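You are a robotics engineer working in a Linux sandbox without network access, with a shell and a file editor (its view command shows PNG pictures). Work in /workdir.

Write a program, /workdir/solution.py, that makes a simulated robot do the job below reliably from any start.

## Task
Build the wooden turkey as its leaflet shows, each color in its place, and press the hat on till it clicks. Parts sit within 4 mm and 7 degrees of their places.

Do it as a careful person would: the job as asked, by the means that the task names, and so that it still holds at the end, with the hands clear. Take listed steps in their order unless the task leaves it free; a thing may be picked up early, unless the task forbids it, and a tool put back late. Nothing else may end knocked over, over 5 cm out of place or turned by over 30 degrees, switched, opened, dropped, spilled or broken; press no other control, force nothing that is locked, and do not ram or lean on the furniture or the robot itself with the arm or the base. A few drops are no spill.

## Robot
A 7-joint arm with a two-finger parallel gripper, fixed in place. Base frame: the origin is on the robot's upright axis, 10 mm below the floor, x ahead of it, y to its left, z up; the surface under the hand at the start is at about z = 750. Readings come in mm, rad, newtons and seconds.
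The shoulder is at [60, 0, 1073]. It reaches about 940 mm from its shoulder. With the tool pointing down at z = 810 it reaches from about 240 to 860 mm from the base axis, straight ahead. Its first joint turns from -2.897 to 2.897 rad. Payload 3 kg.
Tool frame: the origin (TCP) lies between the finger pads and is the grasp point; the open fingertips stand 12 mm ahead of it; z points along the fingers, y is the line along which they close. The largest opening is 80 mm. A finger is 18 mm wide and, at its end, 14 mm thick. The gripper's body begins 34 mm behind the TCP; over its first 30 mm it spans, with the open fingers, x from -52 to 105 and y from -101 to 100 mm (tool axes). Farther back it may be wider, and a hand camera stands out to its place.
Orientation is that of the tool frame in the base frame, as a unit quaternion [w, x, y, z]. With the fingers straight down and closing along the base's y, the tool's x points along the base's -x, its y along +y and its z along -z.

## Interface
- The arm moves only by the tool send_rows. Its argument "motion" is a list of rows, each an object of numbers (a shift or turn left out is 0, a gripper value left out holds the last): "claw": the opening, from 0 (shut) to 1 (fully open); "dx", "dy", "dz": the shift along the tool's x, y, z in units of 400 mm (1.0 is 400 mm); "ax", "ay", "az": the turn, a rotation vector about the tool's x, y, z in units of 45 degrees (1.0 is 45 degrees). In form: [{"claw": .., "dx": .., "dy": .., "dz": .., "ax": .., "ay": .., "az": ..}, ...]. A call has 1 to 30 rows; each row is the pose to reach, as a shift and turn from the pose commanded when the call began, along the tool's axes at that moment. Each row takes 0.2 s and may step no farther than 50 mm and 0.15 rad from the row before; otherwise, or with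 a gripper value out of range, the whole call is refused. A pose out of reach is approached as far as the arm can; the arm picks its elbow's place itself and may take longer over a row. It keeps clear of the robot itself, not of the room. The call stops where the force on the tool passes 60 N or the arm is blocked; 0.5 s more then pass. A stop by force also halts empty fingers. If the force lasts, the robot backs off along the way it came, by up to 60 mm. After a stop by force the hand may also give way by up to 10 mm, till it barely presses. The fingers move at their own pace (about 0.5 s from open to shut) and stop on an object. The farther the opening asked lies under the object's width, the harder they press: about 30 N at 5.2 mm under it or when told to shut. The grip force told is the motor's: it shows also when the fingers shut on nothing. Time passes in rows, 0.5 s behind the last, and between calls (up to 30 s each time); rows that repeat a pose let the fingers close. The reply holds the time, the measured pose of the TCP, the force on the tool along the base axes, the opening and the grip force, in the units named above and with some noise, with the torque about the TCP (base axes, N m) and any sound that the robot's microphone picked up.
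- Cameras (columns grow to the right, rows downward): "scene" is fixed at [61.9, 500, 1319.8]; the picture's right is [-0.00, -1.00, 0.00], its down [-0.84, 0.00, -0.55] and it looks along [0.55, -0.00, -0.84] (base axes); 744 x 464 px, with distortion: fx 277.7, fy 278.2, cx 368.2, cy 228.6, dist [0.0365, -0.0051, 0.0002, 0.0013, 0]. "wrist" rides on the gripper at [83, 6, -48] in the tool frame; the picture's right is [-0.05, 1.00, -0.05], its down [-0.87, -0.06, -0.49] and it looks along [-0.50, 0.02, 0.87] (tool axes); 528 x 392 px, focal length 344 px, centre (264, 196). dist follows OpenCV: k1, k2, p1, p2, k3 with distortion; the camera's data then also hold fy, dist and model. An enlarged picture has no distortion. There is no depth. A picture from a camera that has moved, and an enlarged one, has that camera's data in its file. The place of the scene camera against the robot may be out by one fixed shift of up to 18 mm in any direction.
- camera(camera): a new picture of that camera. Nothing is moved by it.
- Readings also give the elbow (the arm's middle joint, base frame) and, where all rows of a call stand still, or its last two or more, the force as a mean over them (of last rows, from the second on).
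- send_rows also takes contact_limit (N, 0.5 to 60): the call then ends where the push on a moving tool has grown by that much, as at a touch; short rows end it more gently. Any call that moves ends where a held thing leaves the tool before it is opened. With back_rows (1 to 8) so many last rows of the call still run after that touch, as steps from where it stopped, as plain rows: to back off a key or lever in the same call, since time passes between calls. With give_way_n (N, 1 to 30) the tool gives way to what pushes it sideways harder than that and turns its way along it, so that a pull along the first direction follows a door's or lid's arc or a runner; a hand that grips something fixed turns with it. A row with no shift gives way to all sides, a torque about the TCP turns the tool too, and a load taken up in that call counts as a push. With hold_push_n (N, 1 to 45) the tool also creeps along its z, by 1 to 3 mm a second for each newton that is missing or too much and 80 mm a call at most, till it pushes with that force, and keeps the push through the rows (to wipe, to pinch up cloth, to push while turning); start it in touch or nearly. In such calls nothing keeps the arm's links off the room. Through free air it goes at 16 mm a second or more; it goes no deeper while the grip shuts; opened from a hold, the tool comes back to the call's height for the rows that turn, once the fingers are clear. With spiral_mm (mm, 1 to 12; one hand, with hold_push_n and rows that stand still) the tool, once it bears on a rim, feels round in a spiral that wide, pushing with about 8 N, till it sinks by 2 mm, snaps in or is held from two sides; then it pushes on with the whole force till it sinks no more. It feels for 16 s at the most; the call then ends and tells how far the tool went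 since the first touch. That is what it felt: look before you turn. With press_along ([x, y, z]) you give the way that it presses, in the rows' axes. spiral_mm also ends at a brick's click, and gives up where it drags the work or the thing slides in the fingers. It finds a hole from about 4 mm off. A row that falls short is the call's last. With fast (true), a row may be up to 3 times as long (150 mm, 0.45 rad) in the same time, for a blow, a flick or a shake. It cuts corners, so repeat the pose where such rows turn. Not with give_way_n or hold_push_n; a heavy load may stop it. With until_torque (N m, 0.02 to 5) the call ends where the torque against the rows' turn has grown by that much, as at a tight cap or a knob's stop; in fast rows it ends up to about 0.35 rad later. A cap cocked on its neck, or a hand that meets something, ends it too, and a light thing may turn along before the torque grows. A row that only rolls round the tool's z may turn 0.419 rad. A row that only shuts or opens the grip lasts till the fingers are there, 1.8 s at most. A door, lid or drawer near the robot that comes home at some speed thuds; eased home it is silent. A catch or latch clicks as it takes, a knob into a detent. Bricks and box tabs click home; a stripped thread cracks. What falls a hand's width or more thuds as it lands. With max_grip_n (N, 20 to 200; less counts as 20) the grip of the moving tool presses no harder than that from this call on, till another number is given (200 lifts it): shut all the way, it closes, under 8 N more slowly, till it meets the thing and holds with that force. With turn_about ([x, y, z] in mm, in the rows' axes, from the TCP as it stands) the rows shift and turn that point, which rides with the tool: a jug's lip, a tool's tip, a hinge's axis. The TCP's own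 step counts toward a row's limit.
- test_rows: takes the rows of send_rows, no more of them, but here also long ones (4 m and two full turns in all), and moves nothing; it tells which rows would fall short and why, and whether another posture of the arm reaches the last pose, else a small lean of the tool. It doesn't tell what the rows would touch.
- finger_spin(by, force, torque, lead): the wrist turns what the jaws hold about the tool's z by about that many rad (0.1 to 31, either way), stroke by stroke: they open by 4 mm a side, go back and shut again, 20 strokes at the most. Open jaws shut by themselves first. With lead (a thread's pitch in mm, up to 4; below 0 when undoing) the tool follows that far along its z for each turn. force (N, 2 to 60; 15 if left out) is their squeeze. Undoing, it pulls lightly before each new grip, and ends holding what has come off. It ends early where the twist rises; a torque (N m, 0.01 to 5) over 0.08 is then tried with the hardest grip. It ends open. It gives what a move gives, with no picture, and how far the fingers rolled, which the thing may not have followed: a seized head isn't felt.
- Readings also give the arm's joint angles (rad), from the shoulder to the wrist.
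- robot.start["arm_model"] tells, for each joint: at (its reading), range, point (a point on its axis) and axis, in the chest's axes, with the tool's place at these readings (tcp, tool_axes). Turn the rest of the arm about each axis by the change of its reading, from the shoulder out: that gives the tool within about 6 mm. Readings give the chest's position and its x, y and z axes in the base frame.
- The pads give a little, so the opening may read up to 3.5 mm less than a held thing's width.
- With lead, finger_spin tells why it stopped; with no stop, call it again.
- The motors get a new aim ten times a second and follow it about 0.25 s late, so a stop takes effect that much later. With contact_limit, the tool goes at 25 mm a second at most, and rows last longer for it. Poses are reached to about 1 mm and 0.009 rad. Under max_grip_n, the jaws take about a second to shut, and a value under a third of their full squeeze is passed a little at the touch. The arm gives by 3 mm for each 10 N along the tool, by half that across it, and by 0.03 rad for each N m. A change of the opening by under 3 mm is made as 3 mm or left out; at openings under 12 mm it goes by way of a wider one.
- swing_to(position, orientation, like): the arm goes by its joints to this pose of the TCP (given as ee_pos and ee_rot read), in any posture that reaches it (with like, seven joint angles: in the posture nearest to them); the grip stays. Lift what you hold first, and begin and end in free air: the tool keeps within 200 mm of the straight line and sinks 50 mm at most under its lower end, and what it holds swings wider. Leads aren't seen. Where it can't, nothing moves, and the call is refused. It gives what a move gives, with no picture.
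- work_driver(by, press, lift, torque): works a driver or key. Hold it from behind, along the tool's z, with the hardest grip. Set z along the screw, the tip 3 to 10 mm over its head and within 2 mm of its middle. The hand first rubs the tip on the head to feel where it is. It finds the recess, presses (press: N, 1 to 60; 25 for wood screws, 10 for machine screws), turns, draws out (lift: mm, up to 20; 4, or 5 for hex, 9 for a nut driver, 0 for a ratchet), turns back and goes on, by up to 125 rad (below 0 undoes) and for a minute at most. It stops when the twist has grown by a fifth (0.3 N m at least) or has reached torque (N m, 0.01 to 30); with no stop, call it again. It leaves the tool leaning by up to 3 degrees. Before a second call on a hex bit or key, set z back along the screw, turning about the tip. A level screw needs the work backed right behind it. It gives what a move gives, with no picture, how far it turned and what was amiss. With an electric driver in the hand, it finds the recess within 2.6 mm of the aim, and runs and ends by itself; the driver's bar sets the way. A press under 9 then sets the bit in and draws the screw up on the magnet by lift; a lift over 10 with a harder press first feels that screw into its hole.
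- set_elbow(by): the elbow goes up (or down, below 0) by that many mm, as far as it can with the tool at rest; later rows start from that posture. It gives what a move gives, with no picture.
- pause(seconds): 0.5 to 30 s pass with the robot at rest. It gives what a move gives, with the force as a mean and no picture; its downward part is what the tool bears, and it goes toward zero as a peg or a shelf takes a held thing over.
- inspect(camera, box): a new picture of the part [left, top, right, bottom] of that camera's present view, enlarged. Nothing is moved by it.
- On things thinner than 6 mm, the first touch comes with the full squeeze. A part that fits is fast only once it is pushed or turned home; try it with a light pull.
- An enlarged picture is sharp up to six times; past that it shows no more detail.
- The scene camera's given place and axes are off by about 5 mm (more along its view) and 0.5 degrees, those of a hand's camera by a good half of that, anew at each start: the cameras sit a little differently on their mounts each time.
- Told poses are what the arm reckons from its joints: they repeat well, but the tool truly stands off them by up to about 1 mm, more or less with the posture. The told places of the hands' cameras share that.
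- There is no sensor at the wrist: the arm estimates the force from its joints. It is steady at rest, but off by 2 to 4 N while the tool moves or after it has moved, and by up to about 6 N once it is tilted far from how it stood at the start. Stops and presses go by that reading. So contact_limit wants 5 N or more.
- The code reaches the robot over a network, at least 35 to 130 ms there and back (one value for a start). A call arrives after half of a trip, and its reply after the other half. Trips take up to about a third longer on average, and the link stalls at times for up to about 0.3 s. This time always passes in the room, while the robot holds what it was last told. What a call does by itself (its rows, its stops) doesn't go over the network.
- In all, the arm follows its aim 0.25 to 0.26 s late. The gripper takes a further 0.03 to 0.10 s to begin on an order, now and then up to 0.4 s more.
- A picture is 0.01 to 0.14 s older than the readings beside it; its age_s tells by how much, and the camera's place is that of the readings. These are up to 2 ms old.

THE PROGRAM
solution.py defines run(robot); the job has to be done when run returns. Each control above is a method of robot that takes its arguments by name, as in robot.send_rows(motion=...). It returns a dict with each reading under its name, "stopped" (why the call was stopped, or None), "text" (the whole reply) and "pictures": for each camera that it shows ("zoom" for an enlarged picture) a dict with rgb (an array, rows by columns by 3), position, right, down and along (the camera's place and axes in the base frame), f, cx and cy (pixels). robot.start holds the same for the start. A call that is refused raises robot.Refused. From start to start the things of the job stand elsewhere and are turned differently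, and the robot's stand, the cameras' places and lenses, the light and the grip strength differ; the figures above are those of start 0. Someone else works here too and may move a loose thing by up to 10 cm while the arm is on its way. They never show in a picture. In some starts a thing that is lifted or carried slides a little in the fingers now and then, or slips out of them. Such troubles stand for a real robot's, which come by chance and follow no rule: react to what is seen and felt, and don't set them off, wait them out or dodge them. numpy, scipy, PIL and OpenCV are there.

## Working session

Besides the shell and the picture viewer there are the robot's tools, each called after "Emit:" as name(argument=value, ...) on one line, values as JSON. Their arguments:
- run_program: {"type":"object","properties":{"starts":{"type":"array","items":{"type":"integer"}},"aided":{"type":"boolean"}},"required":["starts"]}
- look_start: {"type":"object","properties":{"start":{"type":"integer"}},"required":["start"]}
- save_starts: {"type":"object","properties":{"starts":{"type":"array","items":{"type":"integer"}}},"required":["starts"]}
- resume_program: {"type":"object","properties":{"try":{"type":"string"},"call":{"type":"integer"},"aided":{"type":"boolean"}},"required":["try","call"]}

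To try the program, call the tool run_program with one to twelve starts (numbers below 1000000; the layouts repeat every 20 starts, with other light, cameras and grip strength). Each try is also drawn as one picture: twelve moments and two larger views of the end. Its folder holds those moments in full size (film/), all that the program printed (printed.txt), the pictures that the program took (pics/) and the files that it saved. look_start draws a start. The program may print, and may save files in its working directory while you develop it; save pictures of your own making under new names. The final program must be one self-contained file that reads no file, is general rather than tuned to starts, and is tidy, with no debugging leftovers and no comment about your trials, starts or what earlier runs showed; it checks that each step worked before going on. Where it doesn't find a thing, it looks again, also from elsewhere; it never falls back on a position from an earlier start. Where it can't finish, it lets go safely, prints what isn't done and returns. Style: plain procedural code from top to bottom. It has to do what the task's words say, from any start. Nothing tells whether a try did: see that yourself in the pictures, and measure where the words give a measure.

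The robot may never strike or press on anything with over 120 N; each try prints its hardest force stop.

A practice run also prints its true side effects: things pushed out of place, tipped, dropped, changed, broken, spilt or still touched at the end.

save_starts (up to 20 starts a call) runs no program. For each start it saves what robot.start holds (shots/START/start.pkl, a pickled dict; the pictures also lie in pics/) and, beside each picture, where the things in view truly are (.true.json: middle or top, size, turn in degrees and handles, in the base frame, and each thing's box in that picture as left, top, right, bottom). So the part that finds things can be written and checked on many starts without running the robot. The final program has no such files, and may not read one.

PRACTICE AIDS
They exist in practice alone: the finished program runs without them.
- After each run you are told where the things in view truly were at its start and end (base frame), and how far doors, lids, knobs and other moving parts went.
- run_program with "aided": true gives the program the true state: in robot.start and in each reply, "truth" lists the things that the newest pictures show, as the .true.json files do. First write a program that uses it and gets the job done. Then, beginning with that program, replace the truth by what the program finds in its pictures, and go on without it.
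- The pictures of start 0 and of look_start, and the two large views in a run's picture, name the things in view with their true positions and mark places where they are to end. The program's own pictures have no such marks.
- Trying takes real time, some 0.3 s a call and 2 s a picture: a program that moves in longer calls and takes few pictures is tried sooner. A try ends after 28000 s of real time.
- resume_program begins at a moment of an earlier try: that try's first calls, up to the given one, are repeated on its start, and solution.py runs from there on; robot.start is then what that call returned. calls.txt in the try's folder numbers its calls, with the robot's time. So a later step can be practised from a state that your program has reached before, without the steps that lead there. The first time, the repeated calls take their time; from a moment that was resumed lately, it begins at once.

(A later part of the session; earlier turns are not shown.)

```bash
cd /workdir; cat dev/src/3_arm.py dev/src/4_find.py
```

```text
# ---------------------------------------------------------------- the arm and the room that it needs

FINGER_PIECES = (box((-9, 9), (0, 15), (12, -6)),
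                 np.vstack([box((-9, 9), (4, 15), (-6,)), box((-11, 11), (8, 26.5), (-24, -40))]))
HAND_PIECES = (np.vstack([box((-19, 19), (-101, 101), (-34,)), box((-32, 32), (-104, 104), (-100,))]),
               box((-52, 0), (-20, 20), (-40, -85)), box((-55, 55), (-95, 95), (-105, -165)),
               box((-50, 50), (-50, 50), (-100, -265)))
CAMERA_CASE = box((-22, 22), (-22, 22), (-38, 2))


def arm_at(joints):
    """The tool's pose at some joint angles, a point on each joint's axis, and these axes."""
    arm, pose = W["arm"], W["chest"]
    points, axes = [], []
    for point, axis, angle in zip(arm["point"], arm["axis"], joints - arm["at"]):
        points.append(apply(pose, point))
        axes.append(pose[:3, :3] @ axis)
        pose = pose @ shift(point) @ turn(*np.degrees(axis * angle)) @ shift(-point)
    return pose @ arm["tool"], np.array(points), np.array(axes)


def strain(joints):
    """How awkward a posture is: twisted, stretched or near a joint's limit. Returns its slope too."""
    low, high = W["arm"]["range"].T
    twist = joints * (0, 0, 1, 0, 0.7, 0, 0)
    over = joints - np.clip(joints, low + 0.35, high - 0.35)
    return twist @ joints + 20 * over @ over, twist + 3 * over


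def posture_for(target, joints=None, leeway=0.0):
    """Joint angles that reach a pose, starting from the given ones, or None. Plans leave some leeway unused."""
    if joints is None:
        bearing = np.radians(heading(apply(target, (0, 0, -200))))
        level = target[:2, 0] + target[:2, 2] * target[2, 0] / max(1 - target[2, 2], 0.1)
        roll = (bearing - np.radians(heading(-level)) + 3.93) % (2 * np.pi) - 3.93
        joints = np.array([bearing, 0.2, 0, 2.0, 0, 0.95, roll])
    low, high = (W["arm"]["range"] + (-leeway, leeway)).T
    for count in range(40):
        tool, points, axes = arm_at(joints)
        error = np.r_[(target[:3, 3] - tool[:3, 3]) / 400, rotation_vector(target[:3, :3] @ tool[:3, :3].T)]
        if count > 7 and np.linalg.norm(error) < 0.002:
            return joints
        slopes = np.c_[np.cross(axes, tool[:3, 3] - points) / 400, axes].T
        ease, free = -0.25 * 0.9 ** count * strain(joints)[1], np.ones(7)
        while True:
            usable = slopes * free
            step = ease * free + usable.T @ np.linalg.solve(usable @ usable.T + 0.002 * np.eye(6), error - usable @ ease)
            stuck = (joints <= low) & (step < 0) | (joints >= high) & (step > 0)
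            if not stuck.any():
                break
            free[stuck] = 0
        joints = np.clip(joints + step / max(1, np.abs(step).max() / 0.5), low, high)
    return None


def surroundings(*left_out):
    """Points on all that stands on the table. The tail feathers wobble, so a finger may brush them."""
    clouds = [W["clutter"]]
    for thing in known_things(*left_out):
        if thing["kind"] == "large" and thing["base"]:
            clouds.append(apply(thing["pose"], shape("large")["cloud"] * (0.78, 0, 1)))
        elif thing["kind"] != "rack":
            clouds.append(cloud_of(thing))
    return cKDTree(np.vstack(clouds))


def gap_to(pieces, points):
    return min((points @ faces[:, :3].T + faces[:, 3]).max(1).min(initial=40) for _, faces in pieces)


def hand_room(tool, opening, around):
    """The least gap between the hand and what is around. That of the fingers, which is surer, counts more."""
    local = apply(inverse(tool), around.data)
    local = local[(local[:, 2] < 50) & (np.abs(local[:, 1]) < 145) & (np.abs(local[:, 0] - 28) < 125)]
    beside = np.c_[local[:, 0], np.abs(local[:, 1]) - opening / 2, local[:, 2]]
    corners = apply(tool, np.vstack([piece[0] for piece in W["hand"]]))
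    to_fence = -(corners[:, :2] @ W["fence"][:, :2].T + W["fence"][:, 2]).max()
    to_ground = min(corners[:, 2].min() - RACK_TOP, tool[2, 3]) - W["table"]
    fingers = gap_to(W["finger"], beside[np.abs(local[:, 0]) < 50])
    return min(gap_to(W["hand"], local), to_ground, to_fence, 2.5 * fingers, fingers + 6)


def arm_room(joints, around):
    _, points, axes = arm_at(joints)
    centres = np.vstack([np.linspace(points[3], points[4], 5), points[5] + np.outer((-70, 70), axes[5])])
    return min(around.query(centres, distance_upper_bound=110)[0].min(), centres[:, 2].min() - W["table"]) - 65


# ---------------------------------------------------------------- moving and looking

class OutOfReach(RuntimeError):
    """The arm can't get to a pose."""


def note(reply, target=None):
    """Takes down a reply's readings. Tells whether the tool got to where it was sent."""
    tool = shift(reply["ee_pos"])
    tool[:3, :3] = Rotation.from_quat(np.roll(reply["ee_rot"], -1)).as_matrix()
    target = W.get("aim", tool) if target is None else target
    arrived = (not reply["stopped"] and distance(tool, target) < 4
               and np.linalg.norm(rotation_vector(inverse(tool) @ target)) < 0.04)
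    gave_up = not arrived or "out of reach" in reply["text"]
    W.update(tool=tool, aim=tool if gave_up else target, joints=np.array(reply["joint angles"]), reply=reply,
             opening=reply["gripper_width"], force=np.array(reply["wrist_force"]))
    W["clicked"] |= any(word in str(reply.get("heard")) for word in ("snap", "click"))
    part = W["held"]
    if part and W["opening"] < 1.5:
        part["pose"] = W["held"] = None
        raise RuntimeError(f"the {name_of(part)} slipped out of the fingers")
    if part:
        part["pose"] = tool @ W["in hand"]
    return arrived


def try_move(robot, target, step=40, **options):
    """Goes straight to a pose. Tells whether the tool got there."""
    way = inverse(W["aim"]) @ target
    path, spin = way[:3, 3], rotation_vector(way)
    count = min(30, int(max(np.linalg.norm(path) / step, np.linalg.norm(spin) / 0.14)) + 1)
    change = np.r_[path / 400, spin / (np.pi / 4)]
    rows = [dict(zip(("dx", "dy", "dz", "ax", "ay", "az"), (change * (i + 1) / count).tolist()))
            for i in range(count)]
    return note(robot.send_rows(motion=rows, **options), target)


def move(robot, target, step=40, **options):
    if not try_move(robot, target, step, **options):
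        stopped = W["reply"]["stopped"]
        raise RuntimeError(f"a move was {stopped}") if stopped else OutOfReach("a move fell short")


def set_grip(robot, opening, force=70):
    note(robot.send_rows(motion=[{"claw": float(min(opening / 80, 1))}] * 2, max_grip_n=force))


def raised(pose, height):
    """A pose lifted to a height; at the edge of the arm's reach it is drawn in as well."""
    rise = max(0.0, height - pose[2, 3])
    wrist = apply(pose, (0, 0, -200))[:2]
    inward = np.clip((np.linalg.norm(wrist) - 680) / 250, 0, 0.4) * rise
    return shift(*-unit(wrist) * inward, rise) @ pose


def swing_is_free(first, last, around, margin=22):
    for joints in np.linspace(first, last, int(np.abs(last - first).max() / 0.05) + 2):
        tool = arm_at(joints)[0]
        room = min(hand_room(tool, W["opening"], around), arm_room(joints, around))
        if W["held"]:
            load = cloud_of(dict(W["held"], pose=tool @ W["in hand"]))
            room = min(room, around.query(load[::3], distance_upper_bound=30)[0].min(), load[:, 2].min() - W["table"])
        if room < margin:
            return False
    return True


def swing(robot, goal, joints, halvings=3):
    """Goes to a pose by the joints, in shorter stretches where the arm declines that."""
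    try:
        reply = robot.swing_to(position=goal[:3, 3].tolist(), like=joints.tolist(),
                               orientation=np.roll(Rotation.from_matrix(goal[:3, :3]).as_quat(), 1).tolist())
    except robot.Refused:
        if not halvings:
            return move(robot, goal)
        between = (W["joints"] + joints) / 2
        swing(robot, arm_at(between)[0], between, halvings - 1)
        return swing(robot, goal, joints, halvings - 1)
    if not note(reply, goal):
        raise RuntimeError(f"a swing fell short ({reply['stopped']})")


def way_up(pose, joints, height, around):
    """A pose lifted to a height, and its joints or None. The hand is set more upright where the arm needs that."""
    up, axis = raised(pose, height), unit(np.cross(pose[:3, 2], (0, 0, -1)))
    if height <= pose[2, 3]:
        return pose, joints
    for angle in np.arange(0, min(31, (height - pose[2, 3]) / 4), 10):
        eased = shift(up[:3, 3]) @ turn(*axis * angle) @ shift(-up[:3, 3]) @ up
        there = posture_for(eased, joints, 0.05)
        if there is not None and (angle == 0 or swing_is_free(joints, there, around, 6)):
            return eased, there
    return up, None


def travel(robot, goal, joints=None):
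    """Goes to a pose over everything in between, and no higher than that takes."""
    joints = posture_for(goal, joints, 0.05)
    if joints is None:
        raise OutOfReach("a pose is out of reach")
    around = surroundings(W["held"])
    for height in np.arange(min(W["aim"][2, 3], goal[2, 3]), W["table"] + 560, 25):
        (up, first), (over, last) = way_up(W["aim"], W["joints"], height, around), way_up(goal, joints, height, around)
        if first is None or last is None or not swing_is_free(first, last, around):
            continue
        if distance(up, W["aim"]) > 1:
            move(robot, up)
        swing(robot, over, last)
        if distance(over, goal) > 1:
            move(robot, goal, 30)
        return
    raise OutOfReach("there is no free way to a pose")


def look(robot, points=None, camera="wrist"):
    """A picture taken at rest, enlarged so that it just holds some points."""
    note(robot.pause(seconds=0.5))
    lens = W["lenses"][camera]
    size = np.array(lens["rgb"].shape[1::-1])
    centre = half = size / 2
    if points is not None:
        pose = eye(lens) if lens["fixed"] else W["tool"] @ W["camera"] @ W["mount"]
        pixels = np.clip(project(lens, points, pose), 0, size)
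        half = size * np.clip(0.56 * (np.ptp(pixels, axis=0) / size).max(), 0.1, 0.5)
        centre = np.clip((pixels.min(0) + pixels.max(0)) / 2, half, size - half)
    reply = robot.inspect(camera=camera, box=np.round(np.r_[centre - half, centre + half]).astype(int).tolist())
    return picture_from(reply["pictures"]["zoom"], lens["fixed"])


def view_pose(target, bearing, slant, away):
    """The tool's pose from which the camera sees a point, looking along a bearing, slanted from straight down."""
    along = W["camera"][:3, 2]
    pose = turn(z=bearing) @ turn(y=180 + np.degrees(np.arctan2(-along[0], along[2])) - slant)
    return shift(target - apply(pose @ W["camera"], (0, 0, away))) @ pose


def look_from(robot, views, points=None):
    """Pictures from some poses. The camera rolls or draws back where it must; failing that, a view is left out."""
    pictures = []
    for pose in views:
        around = surroundings(W["held"])
        for back, roll in itertools.product(range(0, 200, 25), (0, -35, 35)):
            view = pose @ W["camera"] @ turn(z=roll) @ shift(0, 0, -back) @ inverse(W["camera"])
            joints = posture_for(view) if hand_room(view, W["opening"], around) > 30 else None
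            if joints is not None and strain(joints)[0] < 2.5 and swing_is_free(joints, joints, around):
                with contextlib.suppress(OutOfReach):
                    travel(robot, view, joints)
                    pictures.append(look(robot, points))
                break
    return pictures


# ---------------------------------------------------------------- finding things

KEYS = {  # a point well inside the main colour of each kind
    "large": (0, 0, 85), "small": (0, 0, 62), "wing": (0, 0, 50), "head": (0, 0, 60), "hat": (0, 0, 12),
    "pumpkin": (0, 0, 14), "body": (0, 21, 70), "rack": (0, 0, RACK_TOP),
    "leaflet": apply(PAGE, (*TOP_VIEW, 0)),
}
LARGE_THINGS = {  # the tone and width of the patch round that point, how many such are tried, and how far round each
    "rack": ("rack", 260, 4, 100), "body": ("walnut", 130, 6, 66), "leaflet": ("walnut", 85, 12, 52),
}
GRID = np.dstack([*np.meshgrid(np.arange(-500, 1050, 4.0), np.arange(-1050, 1050, 4.0)), np.zeros((525, 388))])


def key_of(thing):
    return apply(thing["pose"], np.multiply(KEYS[thing["kind"]], scale_of(thing["kind"])))


def ways_to_rest(kind):
    """The ways in which a kind of thing stands or lies, the likeliest first: for each, its turns."""
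    def spun(tip, span, step, rolls=(0,)):
        return [turn(z=a) @ turn(x=tip) @ turn(z=roll) for a in range(0, span, step) for roll in rolls]

    if kind in BLADES:
        return [spun(0, 180, 15), spun(90, 360, 10), spun(79, 360, 10, (90,))]
    return {"head": [spun(83, 360, 12, (-60, 60))], "body": [spun(0, 360, 6)], "rack": [spun(0, 180, 3)],
            "hat": [spun(0, 1, 1), spun(112, 360, 15), spun(180, 1, 1)], "leaflet": [spun(0, 360, 3)],
            "pumpkin": [spun(0, 1, 1), spun(72, 360, 15), spun(115, 360, 20)]}[kind]


def resting(kind, turned, spot):
    """The pose in which a turned thing rests on the ground with its key point over a spot."""
    key = key_of({"kind": kind, "pose": turned})
    floor = ground(spot) if kind in KIT else W["table"]
    return shift(*(spot - key)[:2], floor - apply(turned, shape(kind)["corners"])[:, 2].min()) @ turned


def in_sight(picture, points, covers=()):
    """Which points lie in a picture, and clear of the fingers and of the main pieces of some things."""
    clear = np.ones(picture["rgb"].shape[:2], np.float32)
    solid = [apply(pose, FINGER) for pose in picture["fingers"]]
    solid += [apply(thing["pose"], shape(thing["kind"])["pieces"][0][1]) for thing in (*covers, *picture["load"])]
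    for corners in solid:
        cv2.fillConvexPoly(clear, cv2.convexHull(project(picture, corners).astype(np.int32)), 0)
    pixels = project(picture, points)
    return in_frame(picture, pixels) & (sample(clear, pixels) > 0.99)


def likely_spots(pictures, tone, height, size, count):
    """Where the pictures agree on a patch of a tone, about that large and that high over the table."""
    points = GRID + (0, 0, W["table"] + height)
    total, views = 0, 1
    for picture in pictures:
        seen = in_sight(picture, points, of_kind("leaflet", "body", *KIT))
        total, views = total + seen * sample(tone_map(picture, tone), project(picture, points)), views + seen
    votes = (total / views).astype(np.float32)
    votes = cv2.GaussianBlur(votes, (0, 0), size / 16) - 0.8 * cv2.GaussianBlur(votes, (0, 0), size / 4)
    peaks = (votes == cv2.dilate(votes, np.ones((11, 11)))) & (votes > 0.04)
    return points[peaks][np.argsort(-votes[peaks])[:count]]


def best_views(pictures, spot, count=5):
    seeing = [picture for picture in pictures if in_sight(picture, spot[None])[0]]
    return sorted(seeing, key=lambda picture: -pixels_per_mm(picture, spot))[:count]


def neighbours(thing, pose):
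    """What may hide a thing that has some pose, with what rides on it."""
< truncated lines 309-322 >
...se, (4, 4, 2, 2, 2, 8) if lean(pose) < 10 else (4, 4, 4, 8, 8, 8))]
    if thing["kind"] in ("hat", "pumpkin"):  # it may be propped on the edge of a rack
        trials.append((0.93, pose, (5, 5, 5, 15, 15, 15)))
    if thing["kind"] in BLADES and abs(pose[2, 1]) > 0.95:
        flat = resting(thing["kind"], turn(z=heading(pose[:, 2]) + 90) @ turn(x=90), key_of(dict(thing, pose=pose)))
        trials = [(0.93, *trials[0][1:]), (1, flat, (4, 4, 0.5, 0.1, 0.1, 8))]
    for weight, pose, spread in trials:
        pose, share = refine(dict(thing, pose=pose), pictures, spread, others, reaches=(6, 4, 3, 2))
        contrast = search(thing, pictures, [pose], others=others)[0][0]
        fits.append((weight * np.sqrt(share * max(contrast, 0)), pose))
    return max(fits, key=lambda fit: fit[0])


def sightings(thing, pictures, turns):
    """Yields (merit, pose) for the spots where a thing may rest in one of some turns."""
    kind = thing["kind"]
    size = 1.3 * shape(kind)["radius"] if lean(turns[0]) else 26
    tone, size, count, reach = LARGE_THINGS.get(kind, (name_of(thing), size, 16, 9 + size / 7))
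    height = key_of(dict(thing, pose=resting(kind, turns[0], np.zeros(3))))[2] - W["table"] + 5
    for spot in likely_spots(pictures, tone, height, size, count):
        facing = [turned for turned in turns if kind != "leaflet" or angle_between(turned[:2, 1], spot[:2]) < 60]
        poses = [resting(kind, turned, spot) for turned in facing]
        views, others = best_views(pictures, spot), neighbours(thing, poses[0]) if kind != "body" else ()
        rough = search(thing, views[:3], poses, reach, 2.2 + reach / 20, 2.3 + reach / 20)[:5]
        if kind == "rack":  # no one picture shows all of it
            views = best_views(pictures, key_of(dict(thing, pose=rough[0][1])), 10)
            poses = [pose @ shift(0, y, 0) for _, pose in rough[:3] for y in range(-80, 81, 20)]
            rough = search(thing, views, poses, 10, 4, 4)[:4]
        if kind == "body":  # its drum looks much the same from behind
            poses = [shift(0, 0, z * W["table doubt"]) @ resting(kind, turn(z=a) @ pose, key_of(dict(thing, pose=pose)))
                     for _, pose in rough[:3] for a in (-4, 0, 4, 176, 180, 184) for z in (-2, 0, 2)]
            rough = search(thing, views, poses, 24, 3, 2.5)[:5]
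        rough = search(thing, views, [pose for _, pose in rough], 6, 2, 2.5, others)[:2]
        if rough[0][0] > 0.06:
            yield max((settle(thing, pose, views) for _, pose in rough), key=lambda fit: fit[0])


def is_taken(thing, pose):
    """Whether something else is known to be where a thing would be."""
    key, cloud = key_of(dict(thing, pose=pose)), cloud_of(dict(thing, pose=pose))
    for other in known_things(thing):
        pieces = [piece[1:] for piece in shape(other["kind"])["pieces"]][:1 if other["kind"] == "body" else None]
        if other["kind"] in (*KIT, "leaflet", "body", thing["kind"]):
            if gap_to(pieces, apply(inverse(other["pose"]), key)[None]) < 2:
                return True
        if other["kind"] in KIT and thing["kind"] in KIT:
            if np.mean(cKDTree(cloud_of(other)).query(cloud, distance_upper_bound=5)[0] < 5) > 0.35:
                return True
    return False


def find(thing, pictures):
    """Looks for a thing all over some pictures, and notes its pose, or None."""
    best, thing["pose"], thing["base"] = (0.6 if thing["kind"] == "leaflet" else 0.3, None), None, None
    fits = ((merit * weight, pose) for turns, weight in zip(ways_to_rest(thing["kind"]), (1, 0.9, 0.8))
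            for merit, pose in sightings(thing, pictures, turns))
    for merit, pose in fits:
        if merit > best[0] and not is_taken(thing, pose):
            best = merit, pose
        if best[0] > 0.66:
            break
    thing["merit"], thing["pose"] = best
    return thing["pose"] is not None


def confirmed_pose(thing, pictures):
    """The pose of a thing that is still about where it was, or None."""
    merit, pose = settle(thing, thing["pose"], best_views(pictures, middle_of(thing)))
    return pose if merit > 0.45 else None


def learn_tones(pictures):
    """Finds what neutral grey and the table look like in this light."""
    tones = np.vstack([tone_of(cv2.resize(p["rgb"][:290], None, fx=0.2, fy=0.2, interpolation=cv2.INTER_AREA))
                       .reshape(-1, 3) for p in pictures])
    warmth = tones[:, 0] + tones[:, 1]
    low, high = np.percentile(warmth, (2, 12))
    W["neutral"] = np.median(tones[(warmth >= low) & (warmth <= high)], axis=0)
    W["table tone"] = np.median(tones, axis=0)
    W["neutral"][2] = W["table tone"][2] - 0.2
    if of_kind("rack"):
        W["neutral"] = tone_of(colour_at(pictures, rack_points(np.linspace(-0.9, 0.9, 9), RACK_TOP)))
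        W["table tone"] = tone_of(colour_at(pictures, rack_points((-1.12, 1.12), 0)))
    for picture in pictures:
        picture["maps"].clear()


def find_parts(pictures):
    """Finds the parts and learns their tones, which helps with those that were not seen well."""
    for part in W["parts"]:
        find(part, pictures)
    for part in sorted(of_kind(*KIT), key=lambda part: part["merit"]):
        spot, usual = key_of(part), np.array(TONES[part["colour"]])
        if part["merit"] > 0.4:
            tone = tone_of(colour_at(best_views(pictures, spot), spot + box((-2, 2), (-2, 2), (-2, 2)))) - W["neutral"]
            leeway = np.array((0.25, 0.25, 0)) * np.hypot(*usual[:2])
            W["tones"][name_of(part)] = np.clip(tone, usual - leeway, usual + leeway)
    for picture in pictures:
        picture["maps"].clear()
    for part in W["parts"]:
        if part["merit"] < 0.55:
            find(part, pictures)


def rack_points(across, height):
    points = box(across, np.linspace(-0.9, 0.9, 9), (1,)) * (*RACK, height) * W["scale"]
    return np.vstack([apply(rack["pose"], points) for rack in of_kind("rack")])


def colour_at(pictures, points):
    colours = [sample(cv2.blur(p["rgb"], (3, 3)), project(p, points))[in_sight(p, points)] for p in pictures]
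    return np.median(np.vstack(colours), axis=0)


def find_clutter(pictures):
    """Fences the hand into the area that is seen to be open, since walls may stand beyond it, and
    takes every wide patch of the table that is neither bare nor known for an obstacle."""
    bearings, ranges = np.meshgrid(np.radians(np.arange(-150, 150, 0.5)), np.arange(300, 1100, 6.0))
    points = np.dstack([ranges * np.cos(bearings), ranges * np.sin(bearings), np.full(ranges.shape, W["table"])])
    bare = views = 0
    for picture in pictures:
        tones = tone_of(sample(cv2.blur(picture["rgb"], (5, 5)), project(picture, points)))
        seen = in_sight(picture, points, of_kind("leaflet", "body", *KIT))
        bare = bare + seen * (np.linalg.norm((tones - W["table tone"])[..., :2], axis=-1) < 0.065)
        views = views + seen
    free = (bare > 0.3 * views) | (ground(points) > W["table"])
    known = cKDTree(np.vstack([cloud_of(thing)[:, :2] for thing in known_things()]))
    free |= known.query(points[..., :2], distance_upper_bound=9)[0] < 9
    free = cv2.morphologyEx(free.astype(np.uint8), cv2.MORPH_OPEN, np.ones((3, 3)))
    _, labels, sizes, _ = cv2.connectedComponentsWithStats(free)
    table = points[labels == 1 + sizes[1:, cv2.CC_STAT_AREA].argmax()]
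    W["fence"] = ConvexHull(np.vstack([table, lathe(((480, 0),))])[:, :2]).equations
    blocked = (free == 0) & (np.cumsum(free, axis=0) > 8)
    for rack in of_kind("rack"):  # what shows in front of a rack is the floor
        local = apply(inverse(rack["pose"]), points)
        blocked &= (local[..., 1] > -0.7 * RACK[1]) | (np.abs(local[..., 0]) > RACK[0] + 150)
    blocked = cv2.morphologyEx(blocked.astype(np.uint8), cv2.MORPH_OPEN, np.ones((7, 7)))
    rim = blocked > cv2.erode(blocked, np.ones((3, 3)))
    top = points[::2, ::2][blocked[::2, ::2] > 0] + (0, 0, 100)
    W["clutter"] = np.vstack([top] + [points[rim] + (0, 0, z) for z in range(10, 101, 10)])


def ring(bearings, radius, slant, away, height=0):
    return [view_pose(apply(turn(z=a), (radius, 0, W["table"] + height)), a, slant, away) for a in bearings]


def survey(robot, offset=0):
    """Pictures of the whole work area, from a near arc and a far one."""
    middle = W["bearing"] + offset
    return look_from(robot, ring(middle + np.arange(-48, 49, 16), 560, 30, 450)
                     + ring(middle - np.arange(-45, 46, 15), 730, 22, 420))


def find_body_and_leaflet(robot):
    pictures, first = [], W["bearing"]
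    for bearings in ((-25, 0, 25), (40, 12, -12, -40), (-60, 60)):
        pictures += look_from(robot, ring(first + np.array(bearings), 600, 36, 480))
        learn_tones(pictures)
        if find(W["body"], pictures):
            place = W["body"]["pose"][:2, 3]
            W["bearing"] = heading(place)
            pictures += look_from(robot, ring(W["bearing"] + np.array((12, -12)), np.linalg.norm(place) + 190, 48, 470, 90))
            if find(W["leaflet"], pictures) and find(W["body"], pictures):
                return pictures
    raise RuntimeError("the turkey's body and the leaflet were not both found")


def measure_body(robot):
    """Looks at the body from all round, to learn its pose, the kit's size and the camera's seat."""
    body = W["body"]
    centre, bearing = key_of(body), W["bearing"]
    views = [view_pose(centre + apply(turn(z=bearing), (0, aside, 0)), bearing + swing, slant, away)
             for swing, slant, away, aside in ((-80, 35, 260, 0), (0, 38, 380, 150), (0, 25, 450, 0),
                                               (0, 25, 190, 0), (0, 38, 380, -150), (80, 35, 260, 0), (170, 20, 230, 0))]
    pictures = look_from(robot, views, ball(centre, 68, 12))
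    rough, trials = (body["pose"], W["mount"], W["scale"]), []
    for half_turn in (0, 180):
        body["pose"] = shift(centre) @ turn(z=half_turn) @ shift(-centre) @ rough[0]
        W.update(mount=rough[1], scale=rough[2], shapes={})
        trials.append((calibrate(body, pictures), body["pose"], W["mount"], W["scale"]))
    share, body["pose"], mount, scale = max(trials, key=lambda trial: trial[0])
    W.update({"mount": mount, "scale": scale, "shapes": {}, "table": body["pose"][2, 3], "table doubt": 0.3})
    if share < 0.6:
        raise RuntimeError("what was taken for the body doesn't fit its shape")
    for peg, (x, y) in zip(W["pegs"], PEGS):
        peg.update(base=body, within=sized(shift(x, y, PLATE_TOP)))


def find_racks(pictures):
    W["things"] = [thing for thing in W["things"] if thing["kind"] not in ("rack", "holder")]
    for _ in LAST_HOLDER:
        find(new_thing("rack"), pictures)
    for rack in of_kind("rack"):
        place = rack["pose"][:3, 3]
        if rack["pose"][:2, 1] @ place[:2] < 0:
            rack["pose"] = rack["pose"] @ turn(z=180)
        on_left = heading(place) > W["bearing"]
        for x, y in (*HOLDERS, LAST_HOLDER[int(on_left)]):
            new_thing("holder", None, rack, sized(shift(x, y, RACK_TOP)))
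    learn_tones(pictures)


def read_leaflet(robot):
    """The colours of the feathers and pumpkins, from left to right, as the view from above shows them."""
    spots = {"large": [box((x - 2, x, x + 2), (67.1,), (0,)) for x in (50.9, 74.7, 98.6, 120.9, 144.8)],
             "small": [box((x - 2, x, x + 2), (54.7,), (0,)) for x in (70, 90.7, 108.2, 130.5)],
             "pumpkin": [((x - 4.8, 22.4, 0), (x, 17.7, 0), (x + 4.8, 22.4, 0)) for x in (60.8, 139.7)]}
    leaflet, readings = W["leaflet"], []
    panel = apply(leaflet["pose"] @ PAGE, box((-60, 60), (-38, 38), (0,)) + (*TOP_VIEW, 0))
    for aside, slant in ((-15, 32), (15, 32), (0, 42), (-30, 25), (30, 25)):
        view = view_pose(panel.mean(0), heading(leaflet["pose"][:, 1]) + aside, slant, 340)
        for picture in look_from(robot, [view], panel):
            pose = search(leaflet, [picture], [leaflet["pose"]], 10, 1.5, 1.5)[0][1]
            pose, share = refine(dict(leaflet, pose=pose), [picture], (4, 4, 2, 0.5, 0.5, 3), frame=shift(panel.mean(0)))
            reading = {}
            for kind, places in spots.items():
                tones = [tone_of(colour_at([picture], apply(pose @ PAGE, place))) - W["neutral"] for place in places]
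                reading[kind] = min(itertools.permutations(KIT[kind]), key=lambda order: sum(
                    np.linalg.norm((tone - TONES[name])[:2]) ** 2 for tone, name in zip(tones, order)))
            if share > 0.5:
                if reading in readings:
                    return reading
                readings.append(reading)
    raise RuntimeError("the leaflet could not be read")


def wake(robot):
    """Takes down what the robot tells of itself at the start."""
    start = robot.start
    W.clear()
    W.update({"held": None, "retreat": None, "clicked": False, "unsure": False, "misses": 0, "failed": [],
              "scene gain": np.ones(3)})
    note(start)
    W["bearing"] = np.clip(heading(W["tool"][:3, 3]), -50, 50)
    W["chest"] = shift(start["chest position"])
    W["chest"][:3, :3] = np.transpose(start["chest axes"])
    W["arm"] = {key: np.array(start["arm_model"][key], float) for key in ("at", "range", "point", "axis")}
    W["arm"].update(tool=inverse(W["chest"]) @ W["tool"], range=W["arm"]["range"] + (0.14, -0.14))
    W["arm"]["range"][2], W["arm"]["range"][3, 0] = (-1.1, 1.1), 0.68  # the elbow stays up and a little bent
    W["lenses"] = {name: picture_from(start["pictures"][name], name == "scene") for name in ("wrist", "scene")}
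    W["camera"] = inverse(W["tool"]) @ W["lenses"]["wrist"]["told"]
    camera = np.vstack([apply(W["camera"], CAMERA_CASE), box((30,), (-8, 8), (-80, -100))])
    W["hand"] = [(corners, faces_of(corners)) for corners in (*HAND_PIECES, camera)]
    W["finger"] = [(corners, faces_of(corners)) for corners in FINGER_PIECES]


def take_stock(robot):
    """Finds the body, the leaflet, the racks and the parts. Returns what the leaflet asks for."""
    W.update({"things": [], "shapes": {}, "tones": {}, "scale": 0.96, "mount": np.eye(4), "table": 745.0,
              "table doubt": 8, "clutter": np.zeros((1, 3)), "fence": np.array([[0, 0, -99]])})
    W["body"], W["leaflet"] = new_thing("body"), new_thing("leaflet")
    W["pegs"] = [new_thing("peg") for _ in PEGS]
    W["parts"] = [new_thing(kind, colour) for kind, colours in KIT.items() for colour in colours]
    first_pictures = find_body_and_leaflet(robot)
    measure_body(robot)
    pictures = survey(robot)
    find_racks(pictures)
    if confirmed_pose(W["body"], pictures) is None or not find(W["leaflet"], first_pictures):
        raise RuntimeError("the body or the leaflet is not where it was")
    find_parts(pictures)
    find_clutter(pictures)
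    grey, W["scene gain"] = rack_points(np.linspace(-0.8, 0.8, 9), RACK_TOP), np.ones(3)
    W["scene gain"] = colour_at(pictures, grey) / colour_at([look(robot, camera="scene")], grey)
    return read_leaflet(robot)
```

```bash
cd /workdir; cat dev/src/5_plan.py
```

```text
# ---------------------------------------------------------------- choosing grasps

HOVER = 60.0  # how far from a grasp or a place the hand pauses
ABOVE = 50.0  # from how much higher it comes down to there with a part
NEAR = 32.0  # how far over its seat a part is lined up
EASY = 7.0  # for a move that costs less, no detour is looked for
ENOUGH = 8  # with so many grasps to choose from, a place is within easy reach
SLACK = 8.0  # how much wider than a part the fingers open


def grasp_shapes(kind):
    """Ways to hold a kind of part, but for turns about its own axis: (cost, tool's pose in the part)."""
    def hold(height, turned, back):
        return shift(0, 0, height * W["scale"]) @ turned @ shift(0, 0, back) @ turn(y=180)

    if kind in BLADES:
        tip, widest = BLADES[kind][-1][1], max(BLADES[kind])[1]
        by_faces = [(cost + (a / 50) ** 2, hold(tip - 18, turn(y=a), back))
                    for a in range(-45, 46, 15) for cost, back in ((0, -7), (0.5, 5), (1, 14), (1.5, 18))]
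        slants = (0, -11, 11, -22, 22) if kind == "wing" else (0, -7, 7)  # with more, the part turns in the grip
        by_edges = [(1 + abs(a) / 60, hold(widest - abs(a) / 9, turn(y=a) @ turn(x=b) @ turn(z=90), 3))
                    for a in slants for b in np.linspace(-88, 88, 17)]
        by_tab = [(8, hold(13, turn(x=b * side) @ turn(z=90), 3)) for b in (70, 90, 110) for side in (-1, 1)]
        return by_faces + by_edges + by_tab
    if kind == "head":
        by_neck = [(cost, hold(height, turn(y=a * side), 5)) for cost, height in ((0, 41), (1, 32), (2, 12))
                   for a in (55, 62, 70, 90) for side in (-1, 1)]
        return by_neck + [(cost, hold(BALL, turn(y=a), back)) for cost, back in ((0.5, 4), (1.5, 7.5))
                          for a in range(-90, 91, 10)]
    if kind == "hat":
        by_crown = [(abs(a) / 20, shift(0, 0, apply(turn(y=a), FINGER_PIECES[0])[:, 2].max()) @ hold(4.5, turn(y=a), 0))
                    for a in range(-90, 91, 15)]
        return by_crown + [(3, hold(1.5, turn(y=a), 3)) for a in range(135, 226, 15)]
    by_stem = [(3.2, hold(31, turn(y=a), 8.3 + a ** 2 / 170)) for a in (-16, -8, 0, 8, 16)]
    return [(0, hold(13.5, turn(y=a), 4)) for a in range(-180, 180, 15)] + by_stem


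def squared(part):
    """A part's pose as it will be between the fingers, which set right a slight lean."""
    pose = part["pose"]
    return shift(pose[:3, 3]) @ turn(z=heading(pose[:, 0])) if lean(pose) < 5 else pose


def sway(part):
    """How much wider the fingers have to open for a part's lean."""
    return 2 * max(0, np.linalg.norm(corners_of(part) - corners_of(dict(part, pose=squared(part))), axis=1).max() - 1)


def tool_on(part, grasp):
    """The tool's pose for a grasp, lifted where the fingertips would meet the ground."""
    tool = squared(part) @ grasp
    tips = apply(tool, box((-9, 9), (-38, -20, 20, 38), (12,)))
    return shift(0, 0, np.clip((ground(tips) + 0.8 - tips[:, 2]).max(), 0, 12)) @ tool


def grasps(part):
    """The grasps that a part offers where it is: (cost, shape, tool's pose in the part, width), cheap first."""
    kind, pose, cloud = part["kind"], squared(part), shape(part["kind"])["cloud"]
    rolls = (0, 180)
    if kind not in BLADES:
        rolls = range(0, 360, 20) if lean(pose) < 15 else heading(pose[2]) + np.array((0, 180, -16, 16, 164, 196))
    found = []
    for (cost, grasp), roll in itertools.product(grasp_shapes(kind), rolls):
        grasp = turn(z=roll) @ grasp
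        if (pose @ grasp)[2, 2] > -0.25:
            continue
        tool = tool_on(part, grasp)
        local = apply(inverse(tool) @ pose, cloud)
        if kind in BLADES:  # off the ground, a slanted hand would hold it by the fingers' corners only
            cost += distance(tool, pose @ grasp) * max(0, 165 - lean(tool)) / 20
        cost += 4 * sum(np.abs((tool - failed) * (30, 30, 30, 1)).max() < 12 for failed in W["failed"])
        between = local[(np.abs(local[:, 0]) < 9.5) & (np.abs(local[:, 2] - 2) < 9), 1]
        lopsided = (between.min() + between.max()) / 2 if len(between) > 3 else np.inf
        if abs(lopsided) < 3 and gap_to(W["hand"], local) > 3:
            grasp = grasp @ shift(0, lopsided, 0)
            found.append((cost + lopsided ** 2 / 4, grasp, inverse(pose) @ tool_on(part, grasp), np.ptp(between)))
    return sorted(found, key=lambda entry: entry[0])


def way_out(pose):
    """The way in which a part leaves a place: along its axis, or straight up where it lies."""
    return pose[:3, 2] if lean(pose) < 66 else np.array([0.0, 0.0, 1.0])


def ways_clear(part, pose, out, around):
    """Shifts that take a part so far out of a place that it can be lifted straight up: a long one and the least."""
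    cloud = cloud_of(dict(part, pose=pose))[::2, None] + np.outer(range(0, 130, 10), (0, 0, 1))
    length = NEAR
    while out[2] < 0.99 and length < 95 and around.query(cloud + out * length, distance_upper_bound=9)[0].min() < 9:
        length += 7
    return [out * far for far in sorted({max(length, HOVER), length}, reverse=True)]


def stop_cost(tool, opening, ways, around, known):
    """How good a pose is for taking or leaving a part. Returns a cost, the joints and the way out."""
    label = np.round(np.r_[tool[:3].ravel() * 20, opening / 4, ways[0]]).astype(int).tobytes()
    if label in known:
        return known[label]
    known[label] = (np.inf, None, None)
    room = hand_room(tool, opening, around)
    joints = posture_for(tool) if room > 1.5 else None
    if joints is None or arm_room(joints, around) < 5:
        return known[label]
    worst = strain(joints)[0]
    for choice in ([tool[:3, 2] * -HOVER], ways):
        for way in choice:
            hover = shift(way) @ tool
            path = [shift(way / 2) @ tool] + [raised(hover, hover[2, 3] + rise) for rise in (0, 25, ABOVE)]
            gap = min(hand_room(pose, opening, around) for pose in path)
            postures = [posture_for(pose, joints) for pose in path[1::2] if gap > 1.5]
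            if postures and all(there is not None for there in postures):
                room, worst = min(room, gap), max(worst, *(strain(there)[0] for there in postures))
                break
        else:
            return known[label]
    if way_up(path[-1], postures[-1], W["table"] + 350, around)[1] is not None:
        known[label] = (0.03 * max(0, 11 - room) ** 2 + 0.35 * worst + 1 + tool[2, 2], joints, way)
    return known[label]


def sight_cost(kind, tool, goal, around):
    """How badly the camera sees the lower end of a held part while that is lined up."""
    ray = (tool @ W["camera"] - goal)[:3, 3]
    line = apply(goal, (0, 0, NEAR)) + np.outer(np.linspace(0.1, 0.9, 20), ray)
    end_on = max(0, 30 - angle_between(ray, goal[:3, 2])) * (kind != "head")
    return (end_on / 8) ** 2 + 1.5 * (around.query(line, distance_upper_bound=10)[0].min() < 10)


def pose_at(base, within):
    return base["pose"] @ within if base else within


def best_move(part, places, around, known, limit=np.inf):
    """The best way to bring a part to one of some places (cost, base, pose in the base), or None."""
    best, held = None, part is W["held"]
    goals = [pose_at(base, within) for _, base, within in places]
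    ways = [ways_clear(part, goal, way_out(goal if place[1] else np.eye(4)), around)
            for goal, place in zip(goals, places)]
    own_ways, slack = ways_clear(part, part["pose"], way_out(squared(part)), around), SLACK + sway(part)
    for cost, grasp, in_part, width in [(0, None, inverse(W["in hand"]), W["opening"] + 1)] if held else grasps(part):
        if cost >= limit:
            break
        take = (0, None, None) if held else stop_cost(squared(part) @ in_part, width + slack, own_ways, around, known)
        for index, (extra, base, within) in enumerate(places):
            tool, total = goals[index] @ in_part, cost + take[0] + extra
            if total < limit and base:
                total += sight_cost(part["kind"], tool, goals[index], around)
            if total < limit:
                leave = stop_cost(tool, width + SLACK, ways[index], around, known)
                if total + leave[0] < limit:
                    limit = total + leave[0]
                    best = {"cost": limit, "part": part, "grasp": grasp, "width": width, "place": index,
                            "base": base, "within": within, "take": take[1:], "leave": leave[1:]}
    return best


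def free_spots(part, count=4):
    """Roomy, flat spots within easy reach."""
    spots = GRID[::5, ::5].reshape(-1, 3)
    spots = spots[np.abs(np.linalg.norm(spots, axis=1) - 570) < 130]
    rims = ground(spots[:, None] + lathe(((45, 0),), 8)) - W["table"]
    spots = spots[(np.abs(rims - RACK_TOP * W["scale"]) < 1).all(1)]
    tall = surroundings(part, *of_kind("rack")).data
    room = cKDTree(tall[:, :2]).query(spots[:, :2])[0]
    chosen = []
    while len(chosen) < count and room.max(initial=0) > 32:
        chosen.append(spots[room.argmax()])
        room[np.linalg.norm(spots - chosen[-1], axis=1) < 110] = 0
    return chosen


def waiting_places(part):
    """Where a part can be left to be taken anew: good places, and failing these, spots where it can lie."""
    kind, pose, spots = part["kind"], part["pose"], free_spots(part)
    if kind in ("hat", "pumpkin"):
        tips = [tip for tip in ((25, 60) if kind == "pumpkin" else (25, 112)) if tip < lean(pose) - 30]
        standing = [(3, None, resting(kind, turn(z=a), spot)) for spot in spots for a in range(0, 360, 40)]
        lying = [(tip / 15, None, resting(kind, turn(z=a) @ turn(x=tip) @ turn(z=90 - heading(pose[2])), spot))
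                 for spot in spots for a in range(0, 360, 40) for tip in tips]
        return standing, lying
    loose = cKDTree(np.vstack([cloud_of(other) for other in of_kind(*KIT) if other is not part] + [W["clutter"]]))
    standing = [(3, holder, turn(z=a)) for holder in of_kind("holder") for a in (0, 180)]
    level = turn(z=-heading(pose[:, 2])) @ pose
    if kind in BLADES:
        level = turn(z=90) @ turn(x=90) @ turn(z=180 * (pose[2, 1] < 0))
        on_top = sized(shift(-0.61 * BLADES[kind][-1][1], 0, HOLDER_HEIGHT + 3)) @ level
        if abs(pose[2, 1]) > 0.9 and middle_of(part)[2] < ground(middle_of(part)) + 12:
            standing += [(4, None, holder["pose"] @ turn(z=a) @ on_top) for holder in of_kind("holder") for a in range(0, 360, 90)]
    lying = [(0, None, resting(kind, turn(z=heading(spot) + a) @ level, spot)) for spot in spots for a in (135, 180, 225)]
    return [[place for place in places if loose.query(cloud_of(dict(part, pose=pose_at(*place[1:]))))[0].min() > 7]
            for places in (standing, lying if lean(level) > 60 else [])]


def plan_for(part, base, within, direct=False):
    """The next move for a part on its way to its place, or None."""
    step = {"head": 360, "hat": 20, "pumpkin": 20}.get(part["kind"], 180)
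    places = [(0, base, within @ turn(z=a)) for a in range(0, 360, step)]
    around, known = surroundings(part), {}
    best = best_move(part, places, around, known)
    if direct or best and best["cost"] < EASY:
        return best
    (standing, lying), weighed = waiting_places(part), set()
    while True:
        detour = best_move(part, standing, around, known, best["cost"] if best else np.inf)
        if not detour or detour["place"] in weighed:
            return detour or best or best_move(part, lying, around, known)
        weighed.add(detour["place"])
        cost, stand, pose = standing[detour["place"]]
        onward = best_move(dict(part, pose=pose_at(stand, pose)), places, around, known)
        standing[detour["place"]] = (max(cost, 1 + onward["cost"]) if onward else np.inf, stand, pose)


def showing_poses():
    """Two poses, turned against each other, in which the fixed camera sees the held part from the side."""
    lens, around, choices = W["lenses"]["scene"], surroundings(W["held"]), []
    spots = [(middle_of(rack) * share + middle_of(W["body"]) * (1 - share)) * (1, 1, 0) + (0, 0, W["table"] + height)
             for rack in of_kind("rack") for share in (0.1, 0.5, 1) for height in (220, 290)]
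    for spot, side, lead in itertools.product(spots, (0, 180), (-25, 0, 25)):
        ray = eye(lens)[:3, 3] - spot
        facing = shift(spot) @ turn(z=heading(ray) + 90) @ turn(x=105 + angle_between(ray, np.array([0, 0, 1])))
        poses = [facing @ turn(y=lead + a) @ turn(z=side) for a in (-35, 35)]
        cost = np.linalg.norm(ray) / 300 + (spot[2] - W["table"]) / 100
        for pose in poses:
            seen = in_frame(lens, project(lens, corners_of(dict(W["held"], pose=pose @ W["in hand"]))), 25).all()
            joints = posture_for(pose) if seen and cost < np.inf else None
            if joints is None or not swing_is_free(joints, joints, around):
                cost = np.inf
                continue
            points = arm_at(joints)[1]
            arm = cKDTree(np.vstack([np.linspace(points[1], points[3], 8), np.linspace(points[3], points[5], 8)]))
            cover = max(0, 170 - arm.query(spot + np.outer(np.linspace(0, 1, 30), ray))[0].min())
            cost += cover / 10 + strain(joints)[0] + np.abs(joints - W["joints"]).max() / 3 + pose[2, 2]
        choices.append((cost, poses))
    cost, poses = min(choices, key=lambda choice: choice[0])
    return poses if cost < np.inf else []


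def fewest_choices(steps):
    """With how many grasps, up to enough, the hardest of the wings and pumpkins can be set in, in its turn."""
    real, counts = W["things"], []
    W["things"] = [thing for thing in real if thing["kind"] not in KIT]
    for kind, colour, base, within in sum(steps, []):
        if kind in ("wing", "pumpkin"):
            around, part = surroundings(), {"kind": kind, "pose": shift(0, 0, 2000)}
            goal = base["pose"] @ within
            ways = ways_clear(part, goal, way_out(goal), around)
            costs = (stop_cost(goal @ grasp, width + SLACK, ways, around, {})[0]
                     for _, grasp, _, width in grasps(part) if grasp[2, 2] < -0.69)
            counts.append(sum(itertools.islice((1 for cost in costs if cost < 4), ENOUGH)))
        new_thing(kind, colour, W["things"][-1] if kind == "hat" else base, within)
    W["things"] = real
    return min(counts)


def possible_pushes():
    """Ways to push the body along the table by its drum: (length, tool's pose at the touch, way), short first."""
    body, found = W["body"], {}
    around = surroundings(body, *W["pegs"])
    others = [cloud_of(thing) for thing in known_things(body) if not thing["base"]]
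    others = cKDTree(np.vstack(others + [W["clutter"]])[:, :2])
    table = ConvexHull(np.vstack([corners_of(thing) for thing in of_kind("rack", "body")])[:, :2]).equations
    touch = apply(turn(y=55), (0, 0, DRUM_RADIUS)) + (0, 0, DRUM_AXIS)
    for angle, x, y in ((0, -touch[0], 14), (180, touch[0], 14), (90, 0, -21.9), (270, 0, 64.2)):
        frame = body["pose"] @ sized(shift(x, y, touch[2])) @ turn(z=angle)
        for roll, length in itertools.product((0, 180), range(40, 170, 30)):
            tool, way = frame @ shift(-9, 0, 12) @ turn(z=roll) @ turn(y=180), frame[:3, 0]
            plate = (cloud_of(body)[::2, None] + np.outer(range(0, length + 1, 10), way))[..., :2]
            gaps = others.query(plate, distance_upper_bound=20)[0].min(0)
            path = [shift(way * far) @ tool for far in range(-20, length + 1, 20)]
            if (gaps[1:].min() >= min(gaps[0], 14) and (plate @ table[:, :2].T + table[:, 2]).max() < 45
                    and min(hand_room(pose, 36, around) for pose in path) > 8
                    and all(posture_for(shift(0, 0, z) @ pose) is not None for pose in (path[0], path[-1]) for z in (0, 60))):
                found[length, angle] = (length, tool, way)
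    return [found[key] for key in sorted(found)]


def best_push(steps):
    """The shortest push that brings all places on the body within easy reach, or None where none helps."""
    body, pose = W["body"], W["body"]["pose"]
    best = (fewest_choices(steps), None)
    for length, tool, way in possible_pushes() if best[0] < ENOUGH / 2 else ():
        if best[0] < ENOUGH:
            body["pose"] = shift(way * length) @ pose
            best = max(best, (fewest_choices(steps), (length, tool, way)), key=lambda choice: choice[0])
    body["pose"] = pose
    return best[1]


def leaflet_steps(colours):
    """The steps of the leaflet in their order; each lists its places as (kind, colour, base, pose in the base)."""
    steps, head = [], next(part for part in W["parts"] if part["kind"] == "head")
    for kind in ("large", "small", "wing", "head"):
        y, angles = ROWS[kind]
        places = sorted(zip(angles, colours.get(kind, KIT[kind])), key=lambda place: -abs(place[0]))
        steps.append([(kind, colour, W["body"], sized(slot_frame(y, angle))) for angle, colour in places])
    steps.append([("hat", "black", head, sized(shift(0, 0, HAT_SEAT)))])
    steps.append([("pumpkin", colour, peg, np.eye(4)) for colour, peg in zip(colours["pumpkin"], W["pegs"])])
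    return steps
```

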